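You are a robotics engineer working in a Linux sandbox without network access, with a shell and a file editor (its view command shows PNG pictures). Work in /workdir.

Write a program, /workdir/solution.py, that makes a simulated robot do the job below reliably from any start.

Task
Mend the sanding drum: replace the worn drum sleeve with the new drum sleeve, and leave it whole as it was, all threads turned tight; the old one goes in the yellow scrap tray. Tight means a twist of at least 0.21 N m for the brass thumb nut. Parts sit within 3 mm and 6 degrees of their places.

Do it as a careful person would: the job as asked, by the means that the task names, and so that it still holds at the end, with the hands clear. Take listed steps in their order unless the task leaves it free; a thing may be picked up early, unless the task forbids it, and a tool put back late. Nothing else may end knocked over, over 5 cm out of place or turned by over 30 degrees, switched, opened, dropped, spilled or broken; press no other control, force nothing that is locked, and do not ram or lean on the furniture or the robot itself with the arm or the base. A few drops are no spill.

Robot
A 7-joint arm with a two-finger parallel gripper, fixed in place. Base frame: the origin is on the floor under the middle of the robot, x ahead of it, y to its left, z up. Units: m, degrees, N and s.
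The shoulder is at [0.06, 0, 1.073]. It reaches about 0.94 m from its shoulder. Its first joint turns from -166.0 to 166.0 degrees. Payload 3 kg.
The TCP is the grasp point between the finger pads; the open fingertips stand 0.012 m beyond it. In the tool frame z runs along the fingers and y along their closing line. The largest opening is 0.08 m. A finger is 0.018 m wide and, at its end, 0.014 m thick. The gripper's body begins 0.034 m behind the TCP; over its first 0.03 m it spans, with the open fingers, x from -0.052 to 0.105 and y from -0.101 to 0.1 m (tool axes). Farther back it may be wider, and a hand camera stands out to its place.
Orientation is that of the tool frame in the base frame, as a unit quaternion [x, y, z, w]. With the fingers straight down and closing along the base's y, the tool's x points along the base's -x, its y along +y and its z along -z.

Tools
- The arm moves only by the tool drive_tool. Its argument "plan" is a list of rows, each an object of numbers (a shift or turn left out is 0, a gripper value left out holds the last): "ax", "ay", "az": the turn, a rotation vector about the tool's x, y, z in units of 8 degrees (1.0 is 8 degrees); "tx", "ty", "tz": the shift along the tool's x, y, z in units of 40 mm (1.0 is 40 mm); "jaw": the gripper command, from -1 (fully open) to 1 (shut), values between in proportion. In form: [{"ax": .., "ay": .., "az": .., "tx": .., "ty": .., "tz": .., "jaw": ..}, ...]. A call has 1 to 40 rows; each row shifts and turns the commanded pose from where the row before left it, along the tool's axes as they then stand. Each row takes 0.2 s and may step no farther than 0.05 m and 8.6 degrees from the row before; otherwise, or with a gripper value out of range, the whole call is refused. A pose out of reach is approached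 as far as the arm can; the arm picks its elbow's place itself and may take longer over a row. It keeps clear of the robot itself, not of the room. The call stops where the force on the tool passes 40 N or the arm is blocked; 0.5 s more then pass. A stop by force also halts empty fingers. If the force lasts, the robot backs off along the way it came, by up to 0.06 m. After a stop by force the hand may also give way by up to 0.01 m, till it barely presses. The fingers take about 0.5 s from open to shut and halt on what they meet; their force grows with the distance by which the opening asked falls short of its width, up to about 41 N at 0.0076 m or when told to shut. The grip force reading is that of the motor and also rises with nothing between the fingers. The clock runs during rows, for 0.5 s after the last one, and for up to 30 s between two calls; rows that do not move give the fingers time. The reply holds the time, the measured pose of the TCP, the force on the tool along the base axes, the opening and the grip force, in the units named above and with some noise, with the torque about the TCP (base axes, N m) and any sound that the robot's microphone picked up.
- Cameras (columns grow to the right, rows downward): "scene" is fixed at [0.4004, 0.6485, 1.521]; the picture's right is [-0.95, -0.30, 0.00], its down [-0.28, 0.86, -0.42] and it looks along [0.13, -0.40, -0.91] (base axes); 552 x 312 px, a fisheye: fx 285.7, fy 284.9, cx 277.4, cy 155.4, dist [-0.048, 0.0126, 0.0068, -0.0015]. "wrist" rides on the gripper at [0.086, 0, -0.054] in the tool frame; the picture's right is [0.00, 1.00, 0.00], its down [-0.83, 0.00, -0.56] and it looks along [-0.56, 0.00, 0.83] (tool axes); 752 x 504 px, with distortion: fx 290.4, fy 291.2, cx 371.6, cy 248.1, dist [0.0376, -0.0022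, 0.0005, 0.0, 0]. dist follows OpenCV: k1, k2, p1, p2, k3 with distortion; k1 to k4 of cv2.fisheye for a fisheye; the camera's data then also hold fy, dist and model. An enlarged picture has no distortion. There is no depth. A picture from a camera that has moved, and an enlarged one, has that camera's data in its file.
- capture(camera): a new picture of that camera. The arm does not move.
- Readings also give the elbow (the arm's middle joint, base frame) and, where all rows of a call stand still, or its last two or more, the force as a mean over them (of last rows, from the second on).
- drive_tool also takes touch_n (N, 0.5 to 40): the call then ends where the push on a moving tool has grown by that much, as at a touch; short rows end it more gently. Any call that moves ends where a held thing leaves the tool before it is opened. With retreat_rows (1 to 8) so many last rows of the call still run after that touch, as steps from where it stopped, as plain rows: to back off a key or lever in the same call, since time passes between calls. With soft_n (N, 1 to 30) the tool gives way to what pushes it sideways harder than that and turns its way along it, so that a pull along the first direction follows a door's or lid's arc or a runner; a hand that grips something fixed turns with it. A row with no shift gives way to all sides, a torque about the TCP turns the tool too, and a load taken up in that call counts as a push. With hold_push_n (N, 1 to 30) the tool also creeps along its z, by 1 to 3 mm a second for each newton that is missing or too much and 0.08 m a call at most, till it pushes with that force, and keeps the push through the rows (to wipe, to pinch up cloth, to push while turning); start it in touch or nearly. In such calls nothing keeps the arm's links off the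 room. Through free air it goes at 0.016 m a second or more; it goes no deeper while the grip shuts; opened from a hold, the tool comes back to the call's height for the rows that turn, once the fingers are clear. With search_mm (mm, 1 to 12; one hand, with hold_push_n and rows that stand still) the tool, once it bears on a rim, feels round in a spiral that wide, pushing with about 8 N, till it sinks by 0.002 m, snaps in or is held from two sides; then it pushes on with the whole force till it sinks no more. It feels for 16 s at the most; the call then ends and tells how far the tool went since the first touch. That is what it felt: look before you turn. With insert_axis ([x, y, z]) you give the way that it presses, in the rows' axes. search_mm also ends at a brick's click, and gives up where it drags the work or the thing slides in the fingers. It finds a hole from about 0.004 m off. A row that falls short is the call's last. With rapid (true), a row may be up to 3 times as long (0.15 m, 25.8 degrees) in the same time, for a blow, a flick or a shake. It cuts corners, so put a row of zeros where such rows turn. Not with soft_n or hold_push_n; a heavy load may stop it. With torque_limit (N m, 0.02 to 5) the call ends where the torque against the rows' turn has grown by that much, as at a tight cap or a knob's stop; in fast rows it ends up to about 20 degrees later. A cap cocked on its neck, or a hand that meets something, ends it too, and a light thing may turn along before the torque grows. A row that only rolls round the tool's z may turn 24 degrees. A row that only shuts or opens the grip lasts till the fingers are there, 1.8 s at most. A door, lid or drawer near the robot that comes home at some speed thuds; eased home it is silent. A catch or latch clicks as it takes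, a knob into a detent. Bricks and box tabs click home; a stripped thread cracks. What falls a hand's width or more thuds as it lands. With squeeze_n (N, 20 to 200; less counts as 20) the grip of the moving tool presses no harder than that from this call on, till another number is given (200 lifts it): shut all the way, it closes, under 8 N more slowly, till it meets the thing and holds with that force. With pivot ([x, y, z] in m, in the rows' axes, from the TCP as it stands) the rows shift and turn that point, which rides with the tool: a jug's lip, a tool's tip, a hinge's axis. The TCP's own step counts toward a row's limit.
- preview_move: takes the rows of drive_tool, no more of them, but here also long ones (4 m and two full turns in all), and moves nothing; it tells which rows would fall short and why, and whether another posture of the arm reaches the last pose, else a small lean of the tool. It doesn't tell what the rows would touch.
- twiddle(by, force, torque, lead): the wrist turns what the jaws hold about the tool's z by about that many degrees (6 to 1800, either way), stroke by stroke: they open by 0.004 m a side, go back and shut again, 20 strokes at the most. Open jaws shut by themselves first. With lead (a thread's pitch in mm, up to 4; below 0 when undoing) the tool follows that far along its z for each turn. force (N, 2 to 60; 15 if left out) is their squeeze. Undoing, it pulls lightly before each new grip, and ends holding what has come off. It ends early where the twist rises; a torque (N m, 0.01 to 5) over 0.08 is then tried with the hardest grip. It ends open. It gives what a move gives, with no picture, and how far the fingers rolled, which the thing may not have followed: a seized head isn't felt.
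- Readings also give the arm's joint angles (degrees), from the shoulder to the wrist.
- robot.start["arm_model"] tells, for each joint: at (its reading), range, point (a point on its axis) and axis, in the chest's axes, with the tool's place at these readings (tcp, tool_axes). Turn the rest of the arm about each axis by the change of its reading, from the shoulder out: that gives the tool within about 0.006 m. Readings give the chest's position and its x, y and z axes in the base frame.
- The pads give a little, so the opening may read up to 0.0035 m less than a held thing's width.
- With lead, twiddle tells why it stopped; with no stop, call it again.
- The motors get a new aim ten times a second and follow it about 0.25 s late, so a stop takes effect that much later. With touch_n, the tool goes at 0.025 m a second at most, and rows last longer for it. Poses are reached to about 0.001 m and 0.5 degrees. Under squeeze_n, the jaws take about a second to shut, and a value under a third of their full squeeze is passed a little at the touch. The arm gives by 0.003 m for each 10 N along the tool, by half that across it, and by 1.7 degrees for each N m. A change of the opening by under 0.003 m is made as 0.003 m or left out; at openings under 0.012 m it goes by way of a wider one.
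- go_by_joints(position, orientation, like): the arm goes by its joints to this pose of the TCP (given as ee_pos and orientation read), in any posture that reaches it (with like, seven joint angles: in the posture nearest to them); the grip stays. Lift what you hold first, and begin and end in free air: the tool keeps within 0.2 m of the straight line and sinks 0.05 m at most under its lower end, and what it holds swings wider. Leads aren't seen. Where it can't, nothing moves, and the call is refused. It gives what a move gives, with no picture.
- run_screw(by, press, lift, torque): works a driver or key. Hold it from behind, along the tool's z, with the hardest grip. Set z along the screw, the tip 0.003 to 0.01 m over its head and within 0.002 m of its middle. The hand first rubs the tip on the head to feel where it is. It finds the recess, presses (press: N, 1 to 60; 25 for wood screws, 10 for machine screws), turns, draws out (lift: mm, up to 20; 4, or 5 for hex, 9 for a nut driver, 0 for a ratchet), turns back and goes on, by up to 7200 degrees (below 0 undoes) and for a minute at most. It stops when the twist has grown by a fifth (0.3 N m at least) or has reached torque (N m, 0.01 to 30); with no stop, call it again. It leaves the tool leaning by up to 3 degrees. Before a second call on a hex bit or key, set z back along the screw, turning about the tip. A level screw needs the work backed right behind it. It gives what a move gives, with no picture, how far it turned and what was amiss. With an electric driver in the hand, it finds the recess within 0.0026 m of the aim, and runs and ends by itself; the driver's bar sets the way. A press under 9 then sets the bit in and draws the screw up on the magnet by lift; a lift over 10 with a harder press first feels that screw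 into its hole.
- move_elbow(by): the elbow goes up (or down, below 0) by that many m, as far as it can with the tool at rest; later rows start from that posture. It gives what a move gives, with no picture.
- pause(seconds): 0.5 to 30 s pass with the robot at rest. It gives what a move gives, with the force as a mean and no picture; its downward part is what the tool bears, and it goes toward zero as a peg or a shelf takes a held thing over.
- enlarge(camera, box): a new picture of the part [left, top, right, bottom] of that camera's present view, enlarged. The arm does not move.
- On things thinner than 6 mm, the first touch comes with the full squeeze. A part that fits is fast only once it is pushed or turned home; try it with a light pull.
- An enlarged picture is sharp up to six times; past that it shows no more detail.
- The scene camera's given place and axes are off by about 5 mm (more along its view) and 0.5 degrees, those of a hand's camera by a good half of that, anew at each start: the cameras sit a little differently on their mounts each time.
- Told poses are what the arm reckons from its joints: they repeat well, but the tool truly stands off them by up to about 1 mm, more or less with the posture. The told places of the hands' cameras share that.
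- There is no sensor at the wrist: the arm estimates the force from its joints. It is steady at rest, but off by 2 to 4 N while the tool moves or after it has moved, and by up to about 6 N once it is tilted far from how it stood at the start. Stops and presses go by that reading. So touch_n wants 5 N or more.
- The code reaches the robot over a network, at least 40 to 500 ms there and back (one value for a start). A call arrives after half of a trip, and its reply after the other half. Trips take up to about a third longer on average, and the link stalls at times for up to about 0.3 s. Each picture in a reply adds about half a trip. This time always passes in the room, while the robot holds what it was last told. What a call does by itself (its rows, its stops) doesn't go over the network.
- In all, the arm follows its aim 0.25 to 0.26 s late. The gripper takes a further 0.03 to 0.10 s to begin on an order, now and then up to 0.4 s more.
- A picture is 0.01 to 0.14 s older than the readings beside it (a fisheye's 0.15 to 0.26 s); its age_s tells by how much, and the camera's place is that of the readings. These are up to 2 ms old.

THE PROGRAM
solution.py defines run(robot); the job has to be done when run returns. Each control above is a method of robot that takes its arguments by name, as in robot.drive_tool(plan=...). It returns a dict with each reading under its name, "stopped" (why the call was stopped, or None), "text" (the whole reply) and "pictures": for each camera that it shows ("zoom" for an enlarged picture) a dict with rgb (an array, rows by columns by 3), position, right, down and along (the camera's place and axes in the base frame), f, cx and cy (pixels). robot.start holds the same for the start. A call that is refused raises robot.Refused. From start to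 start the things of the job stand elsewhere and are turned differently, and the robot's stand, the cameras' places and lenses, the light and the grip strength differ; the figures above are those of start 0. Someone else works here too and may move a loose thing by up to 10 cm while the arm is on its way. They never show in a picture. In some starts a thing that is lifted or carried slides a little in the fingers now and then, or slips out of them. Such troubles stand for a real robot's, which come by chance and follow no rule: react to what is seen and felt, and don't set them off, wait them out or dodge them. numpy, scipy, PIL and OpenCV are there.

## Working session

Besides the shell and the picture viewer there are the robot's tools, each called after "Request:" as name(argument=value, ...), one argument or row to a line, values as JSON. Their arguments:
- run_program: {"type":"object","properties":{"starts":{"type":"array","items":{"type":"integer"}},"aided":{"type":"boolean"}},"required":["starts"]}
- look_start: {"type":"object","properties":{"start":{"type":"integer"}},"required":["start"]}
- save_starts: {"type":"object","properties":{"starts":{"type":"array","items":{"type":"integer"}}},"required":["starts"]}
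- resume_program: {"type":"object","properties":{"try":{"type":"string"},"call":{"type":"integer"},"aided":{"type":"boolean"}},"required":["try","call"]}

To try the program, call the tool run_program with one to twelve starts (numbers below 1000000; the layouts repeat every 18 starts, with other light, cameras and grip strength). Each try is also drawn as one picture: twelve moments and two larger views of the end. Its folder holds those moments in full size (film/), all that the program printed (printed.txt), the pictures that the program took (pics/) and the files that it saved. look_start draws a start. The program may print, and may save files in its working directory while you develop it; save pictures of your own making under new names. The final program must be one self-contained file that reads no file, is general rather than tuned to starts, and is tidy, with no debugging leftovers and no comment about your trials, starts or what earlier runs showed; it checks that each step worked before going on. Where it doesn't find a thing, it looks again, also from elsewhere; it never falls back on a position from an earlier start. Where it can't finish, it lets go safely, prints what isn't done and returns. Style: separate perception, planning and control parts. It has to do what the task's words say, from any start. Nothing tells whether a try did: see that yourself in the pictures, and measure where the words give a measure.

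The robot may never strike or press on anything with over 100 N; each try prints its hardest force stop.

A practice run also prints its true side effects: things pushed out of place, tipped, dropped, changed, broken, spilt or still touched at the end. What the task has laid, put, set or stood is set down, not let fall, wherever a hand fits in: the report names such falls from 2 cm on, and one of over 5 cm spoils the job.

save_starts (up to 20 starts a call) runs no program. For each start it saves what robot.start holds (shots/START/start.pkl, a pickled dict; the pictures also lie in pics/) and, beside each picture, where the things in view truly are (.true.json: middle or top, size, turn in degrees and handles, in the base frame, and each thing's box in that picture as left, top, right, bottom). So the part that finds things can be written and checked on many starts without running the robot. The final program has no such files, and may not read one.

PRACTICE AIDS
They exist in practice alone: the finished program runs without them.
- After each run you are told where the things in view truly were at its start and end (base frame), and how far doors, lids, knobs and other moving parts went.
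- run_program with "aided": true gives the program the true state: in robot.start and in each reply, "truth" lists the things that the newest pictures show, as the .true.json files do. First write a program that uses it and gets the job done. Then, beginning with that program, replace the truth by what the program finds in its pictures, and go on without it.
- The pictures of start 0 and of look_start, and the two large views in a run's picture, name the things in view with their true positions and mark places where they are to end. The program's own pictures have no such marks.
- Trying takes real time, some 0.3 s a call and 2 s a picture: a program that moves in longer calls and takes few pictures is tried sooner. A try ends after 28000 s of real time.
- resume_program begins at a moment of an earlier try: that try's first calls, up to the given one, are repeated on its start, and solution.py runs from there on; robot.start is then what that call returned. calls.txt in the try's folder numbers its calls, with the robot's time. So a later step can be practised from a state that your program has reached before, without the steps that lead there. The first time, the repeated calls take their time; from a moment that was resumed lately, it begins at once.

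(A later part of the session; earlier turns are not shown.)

View /workdir/runs/019_start8/film.png

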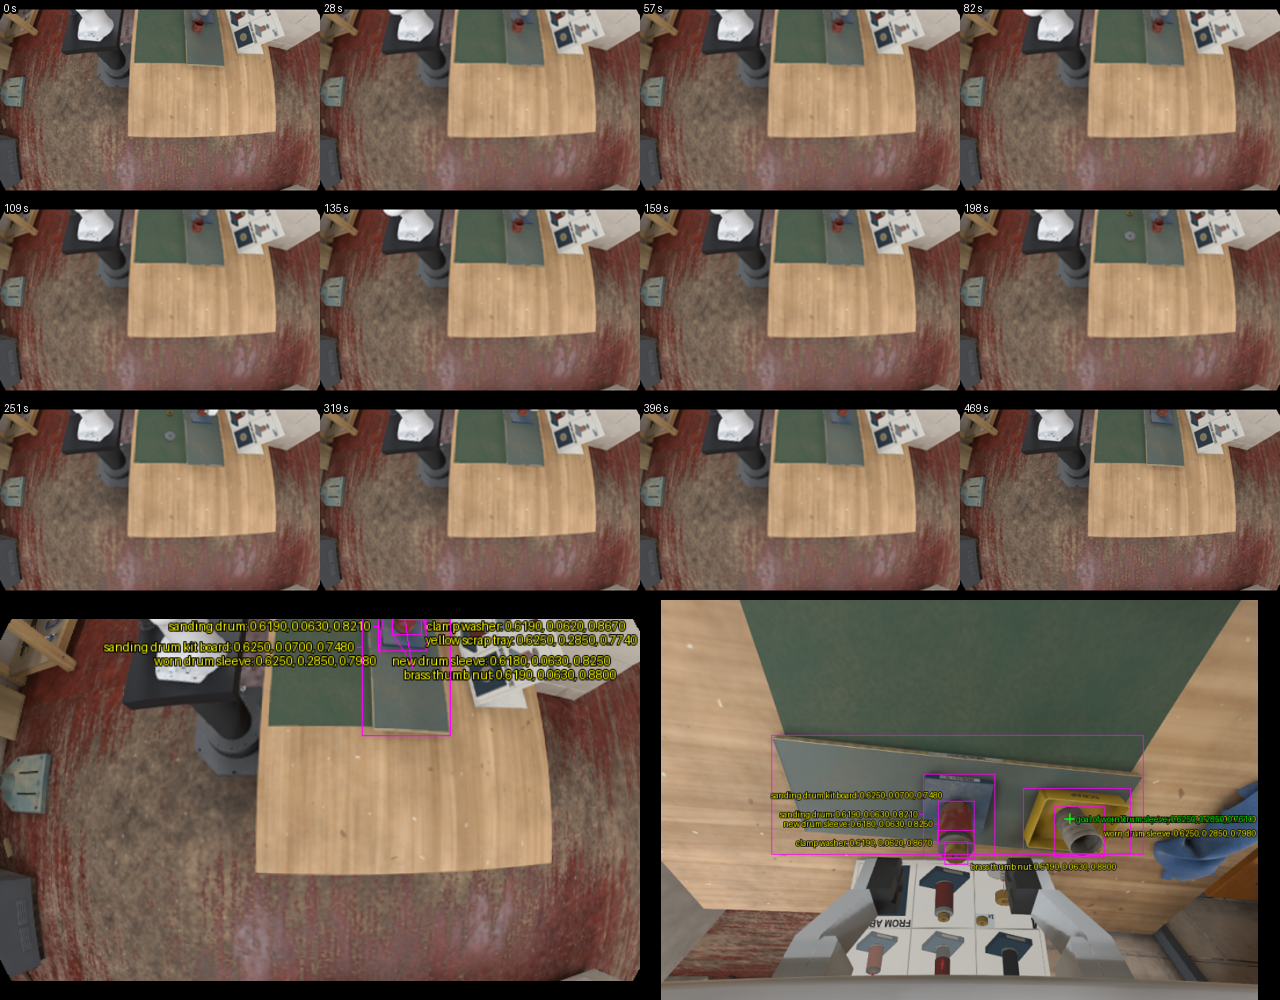

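```bash
cd /workdir && grep -n "> \|< \|fit DRUM\|fit BASE\|STOP" runs/019_start8/log.txt | grep -v "see nut\|see = True\|> travel" | cut -c1-200 | head -150
```

```text
1:[   0     0.0] > measure_drum 
2:[   0     0.0] > find_drum 
5:[   2     2.8]   drive n=8   -> [0.5471 0.0579 1.0306] yaw 6.7 lean 0.1 F[-0.3 0.0 -0.9] Tz 0.04 w 0.0800 g 0 j7 2  
8:[   3     2.8] > sight_cap 
9:[   4     4.8]   drive n=5   -> [0.6258 0.0680 0.9721] yaw 7.1 lean -0.0 F[-0.1 0.9 -0.8] Tz 0.07 w 0.0800 g 0 j7 -3  
12:[   5     4.8] > sight_cap 
13:[   6     8.2]   drive n=12   -> [0.6260 0.0683 0.9185] yaw -63.1 lean -0.0 F[-0.6 0.0 -0.2] Tz 0.35 w 0.0800 g 0 j7 64  
16:[   7     8.2] > sight_cap 
17:[   8    11.8]   drive n=12   -> [0.6244 0.0677 0.9177] yaw 17.1 lean -0.1 F[-0.5 1.1 -0.5] Tz 0.21 w 0.0800 g 0 j7 -13  
20:[   9    11.8] > sight_cap 
21:[  10    16.3]   drive n=16   -> [0.6258 0.0689 0.9176] yaw -242.9 lean -0.4 F[-0.5 0.3 -0.3] Tz 0.25 w 0.0800 g 0 j7 -109  
24:[  11    16.3] > touch_top 
25:[  12    20.6]   drive n=14   -> [0.6244 0.0690 0.9141] yaw 6.9 lean 0.1 F[-0.3 0.8 -1.4] Tz 0.11 w 0.0800 g 0 j7 -4  
26:[  13    21.8]   drive n=1 {'squeeze_n': 200} jaw=1.00 -> [0.6244 0.0690 0.9142] yaw 7.0 lean 0.1 F[-0.4 0.6 -1.4] Tz 0.10 w 0.0000 g 30 j7 -4  
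27:[  14    24.3]   drive n=18 {'touch_n': 5}  -> [0.6246 0.0692 0.9003] yaw 7.0 lean 0.1 F[-0.2 0.5 0.0] Tz 0.28 w 0.0000 g 29 j7 -4 STOP row 9: the force on the tool changed by as much a 
28:[  15    25.4]   drive n=11 {'touch_n': 5}  -> [0.6246 0.0692 0.9003] yaw 7.0 lean 0.0 F[-0.4 0.4 0.5] Tz 0.22 w 0.0000 g 29 j7 -4 STOP row 3: the force on the tool changed by as much a 
29:[  16    26.4]   drive n=2   -> [0.6243 0.0683 0.9432] yaw 7.0 lean 0.1 F[1.4 1.1 -1.8] Tz 0.10 w 0.0000 g 30 j7 -3  
30:[  17    27.8]   drive n=1  jaw=-1.00 -> [0.6241 0.0688 0.9438] yaw 7.0 lean 0.1 F[1.3 1.0 -1.5] Tz 0.05 w 0.0800 g 0 j7 -3  
31:[  17    27.8] < touch_top = 0.8883
32:[  17    27.8] > survey 
33:[  18    30.0]   drive n=8   -> [0.4556 0.0479 1.0572] yaw 7.0 lean 0.2 F[0.6 0.0 -1.1] Tz -0.19 w 0.0800 g 0 j7 5  
35:[  19    30.0] > see_tray 
37:[  19    30.0] < see_tray = True
38:[  19    30.0] > search new sleeve 
39:[  19    30.0] > see_base 
40:[  19    30.0]     fit BASE [0.6233 0.0684 0.7573] yaw -180.1 tilt 0.0 q 0.82 err_mm [-1.7 -1.6 0.8] true yaw -90.0 tilt 0 (0.1s)
41:[  19    30.0] < see_base = True
44:[  19    30.0] > confirm new sleeve 
45:[  20    33.0]   drive n=7   -> [0.5871 -0.0356 0.9358] yaw 35.3 lean -0.1 F[-0.6 0.9 -0.9] Tz 0.11 w 0.0800 g 0 j7 -42  
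47:[  22    36.2]   drive n=12   -> [0.5872 -0.0351 0.9360] yaw -254.8 lean -0.3 F[-1.2 0.2 -1.0] Tz 0.25 w 0.0800 g 0 j7 -111  
51:[  23    36.2] < confirm = True
52:[  23    36.2] > remove_nut 
53:[  23    36.2] > undo 
54:[  23    36.2] > grip 1
55:[  24    37.9]   drive n=1  jaw=-0.20 -> [0.5872 -0.0351 0.9360] yaw -254.9 lean -0.2 F[-1.2 0.1 -1.1] Tz 0.27 w 0.0481 g 0 j7 -111  
56:[  25    43.1]   drive n=23   -> [0.6242 0.0684 0.9187] yaw -47.9 lean -0.0 F[-0.3 0.0 -0.2] Tz 0.03 w 0.0481 g 0 j7 47  
61:[  27    44.4]   drive n=1   -> [0.6243 0.0687 0.9086] yaw -47.9 lean -0.0 F[0.3 -0.9 0.2] Tz 0.10 w 0.0481 g 0 j7 47  
62:[  28    46.0]   drive n=5 {'touch_n': 6}  -> [0.6245 0.0683 0.8892] yaw -47.9 lean -0.0 F[-0.2 1.2 -0.4] Tz 0.04 w 0.0481 g 0 j7 46  
67:[  30    47.2]   drive n=1 {'squeeze_n': 200} jaw=1.00 -> [0.6250 0.0690 0.8892] yaw -47.9 lean -0.0 F[2.2 1.8 -0.1] Tz -0.04 w 0.0323 g 41 j7 46  
68:[  31    48.0]   drive n=1   -> [0.6250 0.0690 0.8892] yaw -47.9 lean -0.0 F[0.7 0.9 4.1] Tz -0.08 w 0.0323 g 41 j7 45  
69:[  32    50.6]   drive n=10   -> [0.6252 0.0696 0.8891] yaw 2.3 lean 0.2 F[1.5 1.2 5.7] Tz 0.00 w 0.0323 g 41 j7 -2  
70:[  33    51.4]   drive n=1   -> [0.6252 0.0696 0.8891] yaw 2.4 lean 0.2 F[3.3 1.2 1.4] Tz -0.01 w 0.0323 g 41 j7 -2  
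71:[  34    53.4]   drive n=7   -> [0.6239 0.0700 0.8899] yaw -227.8 lean -0.1 F[1.1 5.4 0.9] Tz 0.11 w 0.0323 g 41 j7 -125  
72:[  34    53.4] > grip 1
73:[  35    54.8]   drive n=1  jaw=-0.20 -> [0.6238 0.0700 0.8898] yaw -227.9 lean 0.0 F[0.4 0.5 -1.2] Tz 0.15 w 0.0483 g 0 j7 -125  
74:[  36    57.2]   drive n=9   -> [0.6242 0.0680 0.8897] yaw -48.4 lean 0.1 F[-0.3 -0.6 -0.8] Tz 0.33 w 0.0483 g 0 j7 46  
79:[  38    58.9]   drive n=1 {'squeeze_n': 200} jaw=1.00 -> [0.6246 0.0690 0.8895] yaw -48.0 lean 0.2 F[2.0 0.2 -0.3] Tz 0.31 w 0.0323 g 41 j7 45  
80:[  39    61.3]   drive n=9   -> [0.6239 0.0696 0.8904] yaw -227.6 lean 0.3 F[0.5 2.3 -1.4] Tz 0.20 w 0.0323 g 41 j7 -125  
81:[  39    61.3] > grip 1
82:[  40    62.3]   drive n=1  jaw=-0.20 -> [0.6237 0.0686 0.8903] yaw -227.6 lean 0.3 F[-0.1 0.9 -1.8] Tz 0.16 w 0.0483 g 0 j7 -125  
83:[  41    64.5]   drive n=8   -> [0.6236 0.0688 0.8901] yaw -48.3 lean 0.1 F[-1.4 -0.2 -0.8] Tz 0.19 w 0.0483 g 0 j7 46  
88:[  43    65.8]   drive n=1 {'squeeze_n': 200} jaw=1.00 -> [0.6246 0.0689 0.8903] yaw -47.9 lean 0.1 F[-0.2 0.1 -1.6] Tz 0.05 w 0.0323 g 41 j7 46  
89:[  44    68.2]   drive n=9   -> [0.6239 0.0696 0.8912] yaw -227.4 lean 0.3 F[0.0 1.6 -0.7] Tz 0.01 w 0.0323 g 41 j7 -125  
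90:[  44    68.2] > grip 1
91:[  45    69.2]   drive n=1  jaw=-0.20 -> [0.6238 0.0686 0.8912] yaw -227.9 lean 0.3 F[-0.5 -0.5 -1.4] Tz 0.09 w 0.0483 g 0 j7 -125  
92:[  46    71.3]   drive n=8   -> [0.6241 0.0683 0.8907] yaw -48.3 lean -0.2 F[0.6 0.8 -0.5] Tz 0.05 w 0.0483 g 0 j7 46  
97:[  48    72.6]   drive n=1 {'squeeze_n': 200} jaw=1.00 -> [0.6246 0.0687 0.8909] yaw -48.0 lean -0.1 F[2.5 1.3 -0.1] Tz 0.04 w 0.0323 g 41 j7 45  
98:[  49    75.0]   drive n=9   -> [0.6238 0.0695 0.8919] yaw -227.5 lean -0.0 F[0.0 3.2 -0.4] Tz 0.18 w 0.0323 g 41 j7 -125  
99:[  49    75.0] > grip 1
100:[  50    75.8]   drive n=1  jaw=-0.20 -> [0.6239 0.0683 0.8917] yaw -228.0 lean 0.1 F[-0.7 0.1 -0.4] Tz 0.19 w 0.0483 g 0 j7 -124  
101:[  51    78.0]   drive n=8   -> [0.6241 0.0682 0.8919] yaw -48.3 lean 0.2 F[-0.7 0.5 -1.3] Tz 0.02 w 0.0483 g 0 j7 46  
106:[  53    79.2]   drive n=1 {'squeeze_n': 200} jaw=1.00 -> [0.6243 0.0683 0.8920] yaw -47.9 lean 0.2 F[1.0 0.6 -1.4] Tz 0.08 w 0.0321 g 41 j7 46  
107:[  54    81.7]   drive n=9   -> [0.6235 0.0693 0.8929] yaw -227.4 lean 0.3 F[0.3 4.5 -0.6] Tz 0.02 w 0.0321 g 41 j7 -125  
108:[  54    81.7] > grip 1
109:[  55    82.6]   drive n=1  jaw=-0.20 -> [0.6246 0.0682 0.8926] yaw -227.9 lean 0.2 F[-0.7 1.3 -0.3] Tz 0.05 w 0.0483 g 0 j7 -125  
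110:[  56    84.8]   drive n=8   -> [0.6239 0.0680 0.8926] yaw -48.2 lean -0.2 F[-1.2 0.8 -1.4] Tz 0.27 w 0.0483 g 0 j7 46  
115:[  58    86.6]   drive n=1 {'squeeze_n': 200} jaw=1.00 -> [0.6242 0.0685 0.8926] yaw -48.1 lean -0.2 F[-0.7 0.4 -1.3] Tz 0.24 w 0.0321 g 40 j7 46  
116:[  59    89.0]   drive n=9   -> [0.6234 0.0691 0.8934] yaw -227.3 lean -0.0 F[0.6 3.6 0.5] Tz 0.19 w 0.0321 g 41 j7 -125  
117:[  59    89.0] > grip 1
118:[  60    90.0]   drive n=1  jaw=-0.20 -> [0.6247 0.0678 0.8934] yaw -227.8 lean -0.0 F[-0.1 1.2 -0.3] Tz 0.24 w 0.0483 g 0 j7 -124  
119:[  61    92.2]   drive n=8   -> [0.6240 0.0684 0.8932] yaw -48.0 lean 0.2 F[-1.7 -0.3 -0.9] Tz 0.02 w 0.0483 g 0 j7 46  
124:[  63    93.3]   drive n=1   -> [0.6228 0.0671 0.8931] yaw -47.6 lean 0.1 F[-1.0 0.7 -0.8] Tz 0.00 w 0.0483 g 0 j7 45  
125:[  64    94.2]   drive n=1   -> [0.6228 0.0675 0.8935] yaw -48.2 lean 0.1 F[-0.2 -0.2 -1.1] Tz -0.01 w 0.0483 g 0 j7 46  
126:[  65    95.2]   drive n=1 {'squeeze_n': 200} jaw=1.00 -> [0.6235 0.0682 0.8936] yaw -48.2 lean -0.1 F[0.1 3.3 -1.0] Tz -0.02 w 0.0321 g 41 j7 46  
127:[  66    97.6]   drive n=9   -> [0.6235 0.0686 0.8941] yaw -227.9 lean -0.1 F[-0.4 2.8 -2.7] Tz 0.21 w 0.0321 g 41 j7 -125  
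128:[  66    97.6] > grip 1
129:[  67    99.0]   drive n=1  jaw=-0.20 -> [0.6234 0.0685 0.8940] yaw -227.8 lean -0.1 F[-1.1 -0.5 -2.6] Tz 0.21 w 0.0481 g 0 j7 -125  
130:[  68   101.2]   drive n=8   -> [0.6231 0.0675 0.8945] yaw -48.4 lean -0.2 F[-0.3 0.3 -0.8] Tz 0.09 w 0.0481 g 0 j7 46  
135:[  70   103.0]   drive n=1 {'squeeze_n': 200} jaw=1.00 -> [0.6234 0.0687 0.8946] yaw -48.0 lean -0.2 F[-0.7 2.6 -0.8] Tz 0.09 w 0.0321 g 41 j7 45  
136:[  71   105.4]   drive n=9   -> [0.6234 0.0681 0.8955] yaw -228.1 lean 0.0 F[-0.2 0.6 -1.2] Tz 0.14 w 0.0321 g 41 j7 -125  
137:[  71   105.4] > grip 1
138:[  72   106.3]   drive n=1  jaw=-0.20 -> [0.6234 0.0680 0.8955] yaw -228.1 lean 0.0 F[-0.5 0.1 -1.5] Tz 0.15 w 0.0481 g 0 j7 -125  
139:[  73   108.5]   drive n=8   -> [0.6232 0.0684 0.8957] yaw -48.7 lean 0.1 F[-0.2 0.5 -1.0] Tz 0.15 w 0.0481 g 0 j7 47  
144:[  75   109.6]   drive n=1   -> [0.6222 0.0667 0.8956] yaw -48.1 lean 0.1 F[-1.0 0.5 -1.4] Tz 0.11 w 0.0481 g 0 j7 46  
145:[  76   110.6]   drive n=1 {'squeeze_n': 200} jaw=1.00 -> [0.6229 0.0673 0.8955] yaw -48.1 lean 0.2 F[2.1 2.1 -0.6] Tz 0.13 w 0.0319 g 42 j7 46  
146:[  77   113.0]   drive n=9   -> [0.6228 0.0680 0.8963] yaw -228.1 lean 0.0 F[3.3 3.7 -1.3] Tz 0.22 w 0.0319 g 40 j7 -125  
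147:[  77   113.0] > grip 1
148:[  78   114.4]   drive n=1  jaw=-0.20 -> [0.6228 0.0679 0.8962] yaw -228.1 lean 0.1 F[-0.5 0.2 -1.3] Tz 0.21 w 0.0481 g 0 j7 -125  
149:[  79   116.6]   drive n=8   -> [0.6223 0.0672 0.8965] yaw -48.4 lean -0.0 F[0.7 0.5 0.0] Tz 0.26 w 0.0481 g 0 j7 46  
154:[  81   117.9]   drive n=1 {'squeeze_n': 200} jaw=1.00 -> [0.6228 0.0674 0.8962] yaw -48.0 lean -0.0 F[1.9 2.1 -0.2] Tz 0.23 w 0.0319 g 41 j7 46  
155:[  82   120.3]   drive n=9   -> [0.6226 0.0676 0.8970] yaw -228.0 lean 0.1 F[0.3 3.7 -0.7] Tz 0.06 w 0.0319 g 40 j7 -125  
156:[  82   120.3] > grip 1
157:[  83   121.3]   drive n=1  jaw=-0.20 -> [0.6223 0.0667 0.8967] yaw -228.0 lean 0.1 F[-0.1 1.2 -0.5] Tz -0.01 w 0.0481 g 0 j7 -125  
158:[  84   123.5]   drive n=8   -> [0.6223 0.0672 0.8970] yaw -48.9 lean -0.1 F[-0.7 0.7 -1.3] Tz 0.15 w 0.0481 g 0 j7 47  
163:[  86   124.7]   drive n=1 {'squeeze_n': 200} jaw=1.00 -> [0.6225 0.0672 0.8973] yaw -48.3 lean 0.0 F[0.6 2.2 -1.4] Tz 0.14 w 0.0319 g 41 j7 46  
164:[  87   127.1]   drive n=9   -> [0.6223 0.0677 0.8981] yaw -227.9 lean 0.2 F[-0.4 2.4 -0.9] Tz 0.13 w 0.0319 g 41 j7 -125  
165:[  87   127.1] > grip 1
166:[  88   128.2]   drive n=1  jaw=-0.20 -> [0.6224 0.0665 0.8981] yaw -228.3 lean 0.2 F[-0.8 -0.3 -0.5] Tz 0.12 w 0.0479 g 0 j7 -125  
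167:[  89   130.4]   drive n=8   -> [0.6223 0.0666 0.8974] yaw -48.9 lean 0.0 F[-1.2 -0.4 -1.8] Tz 0.21 w 0.0479 g 0 j7 47  
172:[  91   131.7]   drive n=1 {'squeeze_n': 200} jaw=1.00 -> [0.6223 0.0671 0.8976] yaw -48.3 lean -0.4 F[-0.8 2.0 -0.9] Tz 0.17 w 0.0317 g 41 j7 46  
173:[  92   134.1]   drive n=9   -> [0.6222 0.0675 0.8984] yaw -228.2 lean -0.0 F[0.3 0.8 -0.9] Tz 0.10 w 0.0317 g 41 j7 -125  
174:[  92   134.1] > grip 1
175:[  93   135.0]   drive n=1  jaw=-0.20 -> [0.6223 0.0673 0.8985] yaw -228.2 lean -0.0 F[0.1 0.6 -0.5] Tz 0.09 w 0.0477 g 0 j7 -125  
176:[  94   137.2]   drive n=8   -> [0.6219 0.0673 0.8982] yaw -48.7 lean 0.1 F[-0.1 0.3 -1.6] Tz 0.22 w 0.0477 g 0 j7 48  
181:[  96   138.3]   drive n=1   -> [0.6222 0.0660 0.8989] yaw -48.2 lean 0.0 F[-0.5 0.6 -1.4] Tz 0.09 w 0.0477 g 0 j7 47  
182:[  97   139.1]   drive n=1   -> [0.6213 0.0658 0.8990] yaw -48.2 lean 0.0 F[-0.5 0.7 -1.0] Tz 0.10 w 0.0477 g 0 j7 47  
183:[  98   140.1]   drive n=1 {'squeeze_n': 200} jaw=1.00 -> [0.6217 0.0664 0.8990] yaw -48.2 lean 0.1 F[1.5 2.3 -1.3] Tz 0.06 w 0.0300 g 41 j7 47  
184:[  99   142.5]   drive n=9   -> [0.6217 0.0664 0.8990] yaw -228.2 lean -0.0 F[3.1 2.4 -1.7] Tz 0.13 w 0.0300 g 41 j7 -125  
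185:[  99   142.5] > grip 1
186:[ 100   143.4]   drive n=1  jaw=-0.20 -> [0.6209 0.0657 0.8992] yaw -228.3 lean -0.0 F[0.3 0.3 -1.5] Tz 0.13 w 0.0481 g 0 j7 -125  
187:[ 101   145.6]   drive n=8   -> [0.6213 0.0656 0.8993] yaw -48.8 lean 0.1 F[-0.6 0.5 -1.2] Tz 0.24 w 0.0481 g 0 j7 47  
192:[ 103   147.5]   drive n=1 {'squeeze_n': 200} jaw=1.00 -> [0.6218 0.0661 0.8995] yaw -48.2 lean 0.1 F[-0.2 0.4 -0.8] Tz 0.20 w 0.0300 g 41 j7 47  
193:[ 104   149.9]   drive n=9   -> [0.6215 0.0664 0.9000] yaw -228.3 lean 0.0 F[-0.6 2.4 -1.0] Tz 0.18 w 0.0300 g 42 j7 -125  
194:[ 104   149.9] > grip 1
195:[ 105   151.1]   drive n=1  jaw=-0.20 -> [0.6218 0.0653 0.9002] yaw -228.3 lean 0.0 F[-0.6 0.3 -1.0] Tz 0.18 w 0.0481 g 0 j7 -125  
196:[ 106   153.2]   drive n=8   -> [0.6215 0.0656 0.9004] yaw -48.8 lean -0.0 F[-0.6 0.1 -1.1] Tz 0.17 w 0.0481 g 0 j7 47  
201:[ 108   154.3]   drive n=1   -> [0.6203 0.0657 0.8987] yaw -48.3 lean -0.0 F[-0.7 -0.2 -0.5] Tz 0.20 w 0.0481 g 0 j7 47  
202:[ 109   155.1]   drive n=1   -> [0.6206 0.0657 0.8987] yaw -48.3 lean -0.0 F[-0.6 0.0 -0.8] Tz 0.16 w 0.0481 g 0 j7 47  
203:[ 110   155.9]   drive n=1   -> [0.6218 0.0657 0.8977] yaw -48.3 lean -0.0 F[-1.3 0.1 -0.6] Tz 0.12 w 0.0481 g 0 j7 47  
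204:[ 111   156.9]   drive n=1 {'squeeze_n': 200} jaw=1.00 -> [0.6219 0.0659 0.8978] yaw -48.3 lean -0.0 F[-0.4 1.3 -0.8] Tz 0.14 w 0.0300 g 41 j7 47  
205:[ 112   157.9]   drive n=2   -> [0.6222 0.0661 0.8981] yaw -2.9 lean 0.1 F[2.8 2.0 -2.4] Tz 0.06 w 0.0300 g 41 j7 4  
206:[ 112   157.9] > lift nut 
207:[ 113   159.1]   drive n=3 {'touch_n': 8}  -> [0.6211 0.0659 0.9104] yaw -3.3 lean 0.0 F[-0.2 -0.6 -1.8] Tz -0.07 w 0.0300 g 41 j7 5  
208:[ 113   159.1] > park 
210:[ 114   159.1] > set_down  10.25 1
211:[ 115   162.9]   drive n=15   -> [0.4463 0.0700 0.7821] yaw 10.1 lean 0.1 F[0.1 0.6 -1.8] Tz 0.21 w 0.0300 g 41 j7 -12  
214:[ 117   164.0]   drive n=1   -> [0.4463 0.0704 0.7740] yaw 10.2 lean -0.0 F[-0.1 -0.6 -1.8] Tz 0.10 w 0.0300 g 41 j7 -13  
215:[ 118   166.4]   drive n=12 {'touch_n': 5}  -> [0.4462 0.0707 0.7568] yaw 10.2 lean -0.0 F[0.1 -0.1 -0.9] Tz 0.22 w 0.0300 g 41 j7 -15 STOP row 9: the force on the tool changed by as much a 
216:[ 119   167.4]   drive n=6 {'touch_n': 5}  -> [0.4461 0.0706 0.7568] yaw 10.1 lean -0.0 F[-0.3 -0.2 0.4] Tz 0.18 w 0.0300 g 40 j7 -14 STOP row 2: the force on the tool changed by as much a 
217:[ 120   168.2]   drive n=1  jaw=-0.20 -> [0.4462 0.0707 0.7568] yaw 10.2 lean -0.0 F[0.0 -0.1 0.1] Tz 0.18 w 0.0481 g 0 j7 -15  
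218:[ 121   169.4]   drive n=3   -> [0.4457 0.0703 0.7910] yaw 10.1 lean 0.1 F[0.5 0.3 -0.6] Tz 0.18 w 0.0481 g 0 j7 -11  
223:[ 122   169.4] > put_aside nut
224:[ 122   169.4] > remove_washer 
225:[ 122   169.4] > put_aside washer
226:[ 122   169.4] > pick washer 0
227:[ 122   169.4] > approach washer 0
228:[ 123   170.7]   drive n=1  jaw=-0.77 -> [0.4458 0.0705 0.7909] yaw 10.2 lean -0.0 F[0.8 0.6 -0.8] Tz 0.18 w 0.0711 g 0 j7 -11  
229:[ 123   170.7] > choose_grip washer 0
231:[ 125   173.3]   drive n=9   -> [0.6213 0.0659 0.9261] yaw 6.8 lean -0.1 F[-0.6 0.3 -1.2] Tz -0.01 w 0.0711 g 0 j7 -6  
232:[ 126   174.4]   drive n=2 {'touch_n': 8}  -> [0.6215 0.0659 0.9197] yaw 6.8 lean -0.2 F[-0.2 0.5 0.1] Tz 0.15 w 0.0711 g 0 j7 -6  
233:[ 126   174.4] > see washer
237:[ 128   175.5]   drive n=1   -> [0.6215 0.0649 0.9201] yaw 6.8 lean -0.1 F[-0.4 0.8 -0.4] Tz 0.08 w 0.0711 g 0 j7 -6  
238:[ 129   177.9]   drive n=9 {'touch_n': 6}  -> [0.6212 0.0648 0.8795] yaw 6.8 lean -0.1 F[-1.1 0.2 -0.9] Tz 0.16 w 0.0711 g 0 j7 -7  
239:[ 130   178.7]   drive n=1   -> [0.6213 0.0649 0.8769] yaw 6.8 lean -0.1 F[-1.0 -0.1 -0.7] Tz 0.24 w 0.0711 g 0 j7 -8  
240:[ 131   180.1]   drive n=1 {'squeeze_n': 200} jaw=1.00 -> [0.6213 0.0654 0.8768] yaw 6.8 lean -0.1 F[-0.6 0.6 -1.0] Tz 0.10 w 0.0538 g 41 j7 -7  
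241:[ 131   180.1] > lift washer 
242:[ 132   182.1]   drive n=7 {'touch_n': 8}  -> [0.6210 0.0651 0.9075] yaw 6.8 lean -0.1 F[-0.6 0.0 -2.2] Tz 0.05 w 0.0538 g 41 j7 -6  
243:[ 132   182.1] > park 
245:[ 133   182.1] > set_down  -11.84 1
246:[ 134   186.3]   drive n=17   -> [0.4453 -0.0803 0.7782] yaw -11.5 lean -0.1 F[0.1 -0.2 -2.2] Tz 0.25 w 0.0538 g 42 j7 -23  
```

```bash
cd /workdir && for s in 8 3; do echo == $s; awk '/> ease_home/{f=1} f' runs/019_start$s/log.txt | grep "drive\|ease\|fit DRUM" | awk '{if ($0 ~ /drive/) {for(i=1;i<=NF;i++) {if($i=="yaw") y=$(i+1); if($i=="Tz") t=$(i+1); if($i=="w") w=$(i+1)}; printf "%s:%s(%s) ", y,t,w} else print "\n" $0}' | cut -c1-900; done
```

```text
== 8

[ 306   427.8] > ease_home 
-228.8:0.03(0.0300) 
[ 308   428.6]     fit DRUM [0.6182 0.0629 0.7573] yaw -179.8 tilt 0.0 q 0.77 err_mm [-0.8 -0.1 0.8] true yaw -90.0 tilt 0 (0.3s)
-237.0:0.23(0.0300) 
[ 310   429.8]     fit DRUM [0.6181 0.0631 0.7573] yaw -179.8 tilt 0.0 q 0.73 err_mm [-0.9 0.1 0.8] true yaw -90.0 tilt 0 (0.3s)
-240.8:0.13(0.0300) -248.5:0.12(0.0300) -256.4:0.06(0.0300) -264.6:0.06(0.0300) 87.5:-0.01(0.0300) 79.6:0.17(0.0300) 75.3:-0.02(0.0300) 67.6:0.10(0.0300) 59.5:0.12(0.0300) 51.4:0.10(0.0300) 43.5:-0.01(0.0300) 35.5:0.15(0.0300) 31.5:0.20(0.0300) 27.5:0.27(0.0300) 
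[ 325   441.5]     fit DRUM [0.6194 0.0625 0.7573] yaw -180.0 tilt 0.0 q 0.94 err_mm [0.4 -0.5 0.8] true yaw -90.0 tilt 0 (0.1s)
23.5:0.29(0.0300) 
[ 327   442.6]     fit DRUM [0.6192 0.0626 0.7573] yaw -180.0 tilt 0.0 q 0.98 err_mm [0.2 -0.4 0.8] true yaw -90.0 tilt 0 (0.1s)
19.5:0.17(0.0300) 15.5:0.28(0.0300) 
[ 330   444.5]     fit DRUM [0.6192 0.0625 0.7573] yaw -179.9 tilt 0.0 q 0.92 err_mm [0.2 -0.5 0.8] true yaw -90.0 tilt 0 (0.1s)
11.6:0.23(0.0300) 
[ 332   445.6]     fit DRUM [0.6180 0.0624 0.7573] yaw -179.9 tilt 0.0 q 0.72 err_mm [-1.0 -0.6 0.8] true yaw -90.0 tilt 0 (0.4s)
7.7:0.23(0.0300) 
[ 334   446.9]     fit DRUM [0.6183 0.0624 0.7573] yaw -179.9 tilt 0.0 q 0.80 err_mm [-0.7 -0.6 0.8] true yaw -90.0 tilt 0 (0.3s)
3.6:0.26(0.0300) 
[ 336   448.2]     fit DRUM [0.6164 0.0624 0.7573] yaw -179.9 tilt 0.0 q 0.69 err_mm [-2.6 -0.6 0.8] true yaw -90.0 tilt 0 (0.3s)
-0.3:0.21(0.0300) -4.5:0.27(0.0300) 
[ 339   450.3]     fit DRUM [0.6181 0.0621 0.7573] yaw -179.9 tilt 0.0 q 0.89 err_mm [-0.9 -0.9 0.8] true yaw -90.0 tilt 0 (0.1s)
-8.6:0.16(0.0300) -12.6:0.09(0.0300) -20.5:0.13(0.0300) -28.6:0.15(0.0300) -32.5:0.17(0.0300) -36.5:0.21(0.0300) -40.4:0.33(0.0300) 
[ 347   456.2]     fit DRUM [0.6181 0.0620 0.7573] yaw -179.9 tilt 0.0 q 1.00 err_mm [-0.9 -1.0 0.8] true yaw -90.0 tilt 0 (0.2s)
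-44.2:0.61(0.0300) 
[ 349   457.4]     fit DRUM [0.6184 0.0619 0.7573] yaw -180.0 tilt 0.0 q 1.00 err_mm [-0.6 -1.1 0.8] true yaw -90.0 tilt 0 (0.2s)
-47.9:0.71(0.0300) 
[ 350   458.5] < ease_home = True
-47.9:0.36(0.0481) -48.4:0.28(0.0481) 6.3:0.01(0.0481) 
[ 354   463.5]     fit DRUM [0.6182 0.0619 0.7573] yaw -179.9 tilt 0.0 q 0.68 err_mm [-0.8 -1.1 0.8] true yaw -90.0 tilt 0 (0.3s)
26.8:0.12(0.0481) 6.2:0.07(0.0481) 
== 3

[ 318   472.9] > ease_home 
-185.0:0.13(0.0322) 
[ 320   473.8]     fit DRUM [0.5011 0.5247 0.7577] yaw 45.0 tilt 0.0 q 0.91 err_mm [2.1 -1.3 1.2] true yaw -45.0 tilt 0 (0.1s)
-193.1:0.07(0.0322) -200.9:0.11(0.0322) -208.8:0.12(0.0322) -217.0:0.00(0.0321) -224.9:0.05(0.0321) -233.0:0.08(0.0321) -240.9:0.15(0.0321) -244.9:0.11(0.0321) -253.1:0.09(0.0321) -261.0:0.11(0.0321) -269.0:0.15(0.0321) 87.2:0.19(0.0321) 83.2:0.15(0.0321) 79.1:0.18(0.0321) 74.9:0.18(0.0321) 71.2:0.15(0.0321) 66.9:0.15(0.0321) 63.1:0.04(0.0321) 54.8:0.01(0.0321) 47.0:0.21(0.0321) 43.3:0.12(0.0321) 35.2:0.17(0.0321) 31.0:0.16(0.0321) 26.9:0.17(0.0321) 23.0:0.14(0.0321) 15.1:0.04(0.0321) 7.2:0.00(0.0321) -1.0:-0.05(0.0321) -8.7:0.03(0.0321) 
[ 349   499.6] < ease_home = False
-8.8:0.05(0.0481) -185.0:0.17(0.0481) -185.2:0.19(0.0481) -185.2:0.18(0.0323) 
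[ 354   505.9] > ease_home 
-185.2:0.16(0.0323) 
[ 356   506.8]     fit DRUM [0.5012 0.5247 0.7577] yaw 45.0 tilt 0.0 q 0.95 err_mm [2.2 -1.3 1.2] true yaw -45.0 tilt 0 (0.1s)
-193.1:0.15(0.0323) -196.9:0.09(0.0323) -205.0:0.11(0.0323) -213.0:0.03(0.0323) -221.3:0.03(0.0323) -228.9:0.16(0.0323) -233.1:0.10(0.0323) -240.9:0.10(0.0323) -248.9:0.12(0.0323) -256.9:0.06(0.0319) -265.2:0.00(0.0308) 87.7:0.53(0.0301) 
[ 369   517.6]     fit DRUM [0.5001 0.5252 0.7577] yaw 45.0 tilt 0.0 q 0.98 err_mm [1.1 -0.8 1.2] true yaw -45.0 tilt 0 (0.2s)
83.8:0.60(0.0301) 
[ 371   519.0]     fit DRUM [0.5005 0.5255 0.7577] yaw 45.0 tilt 0.0 q 0.98 err_mm [1.5 -0.5 1.2] true yaw -45.0 tilt 0 (0.2s)
80.5:0.73(0.0301) 
[ 372   520.3] < ease_home = True
80.4:0.05(0.0481) 78.9:0.14(0.0481) 49.9:0.10(0.0481) 
[ 376   524.9]     fit DRUM [0.5002 0.5251 0.7577] yaw 45.0 tilt 0.0 q 0.92 err_mm [1.2 -0.9 1.2] true yaw -45.0 tilt 0 (0.1s)
66.7:0.11(0.0481) 50.1:0.08(0.0481) 
```

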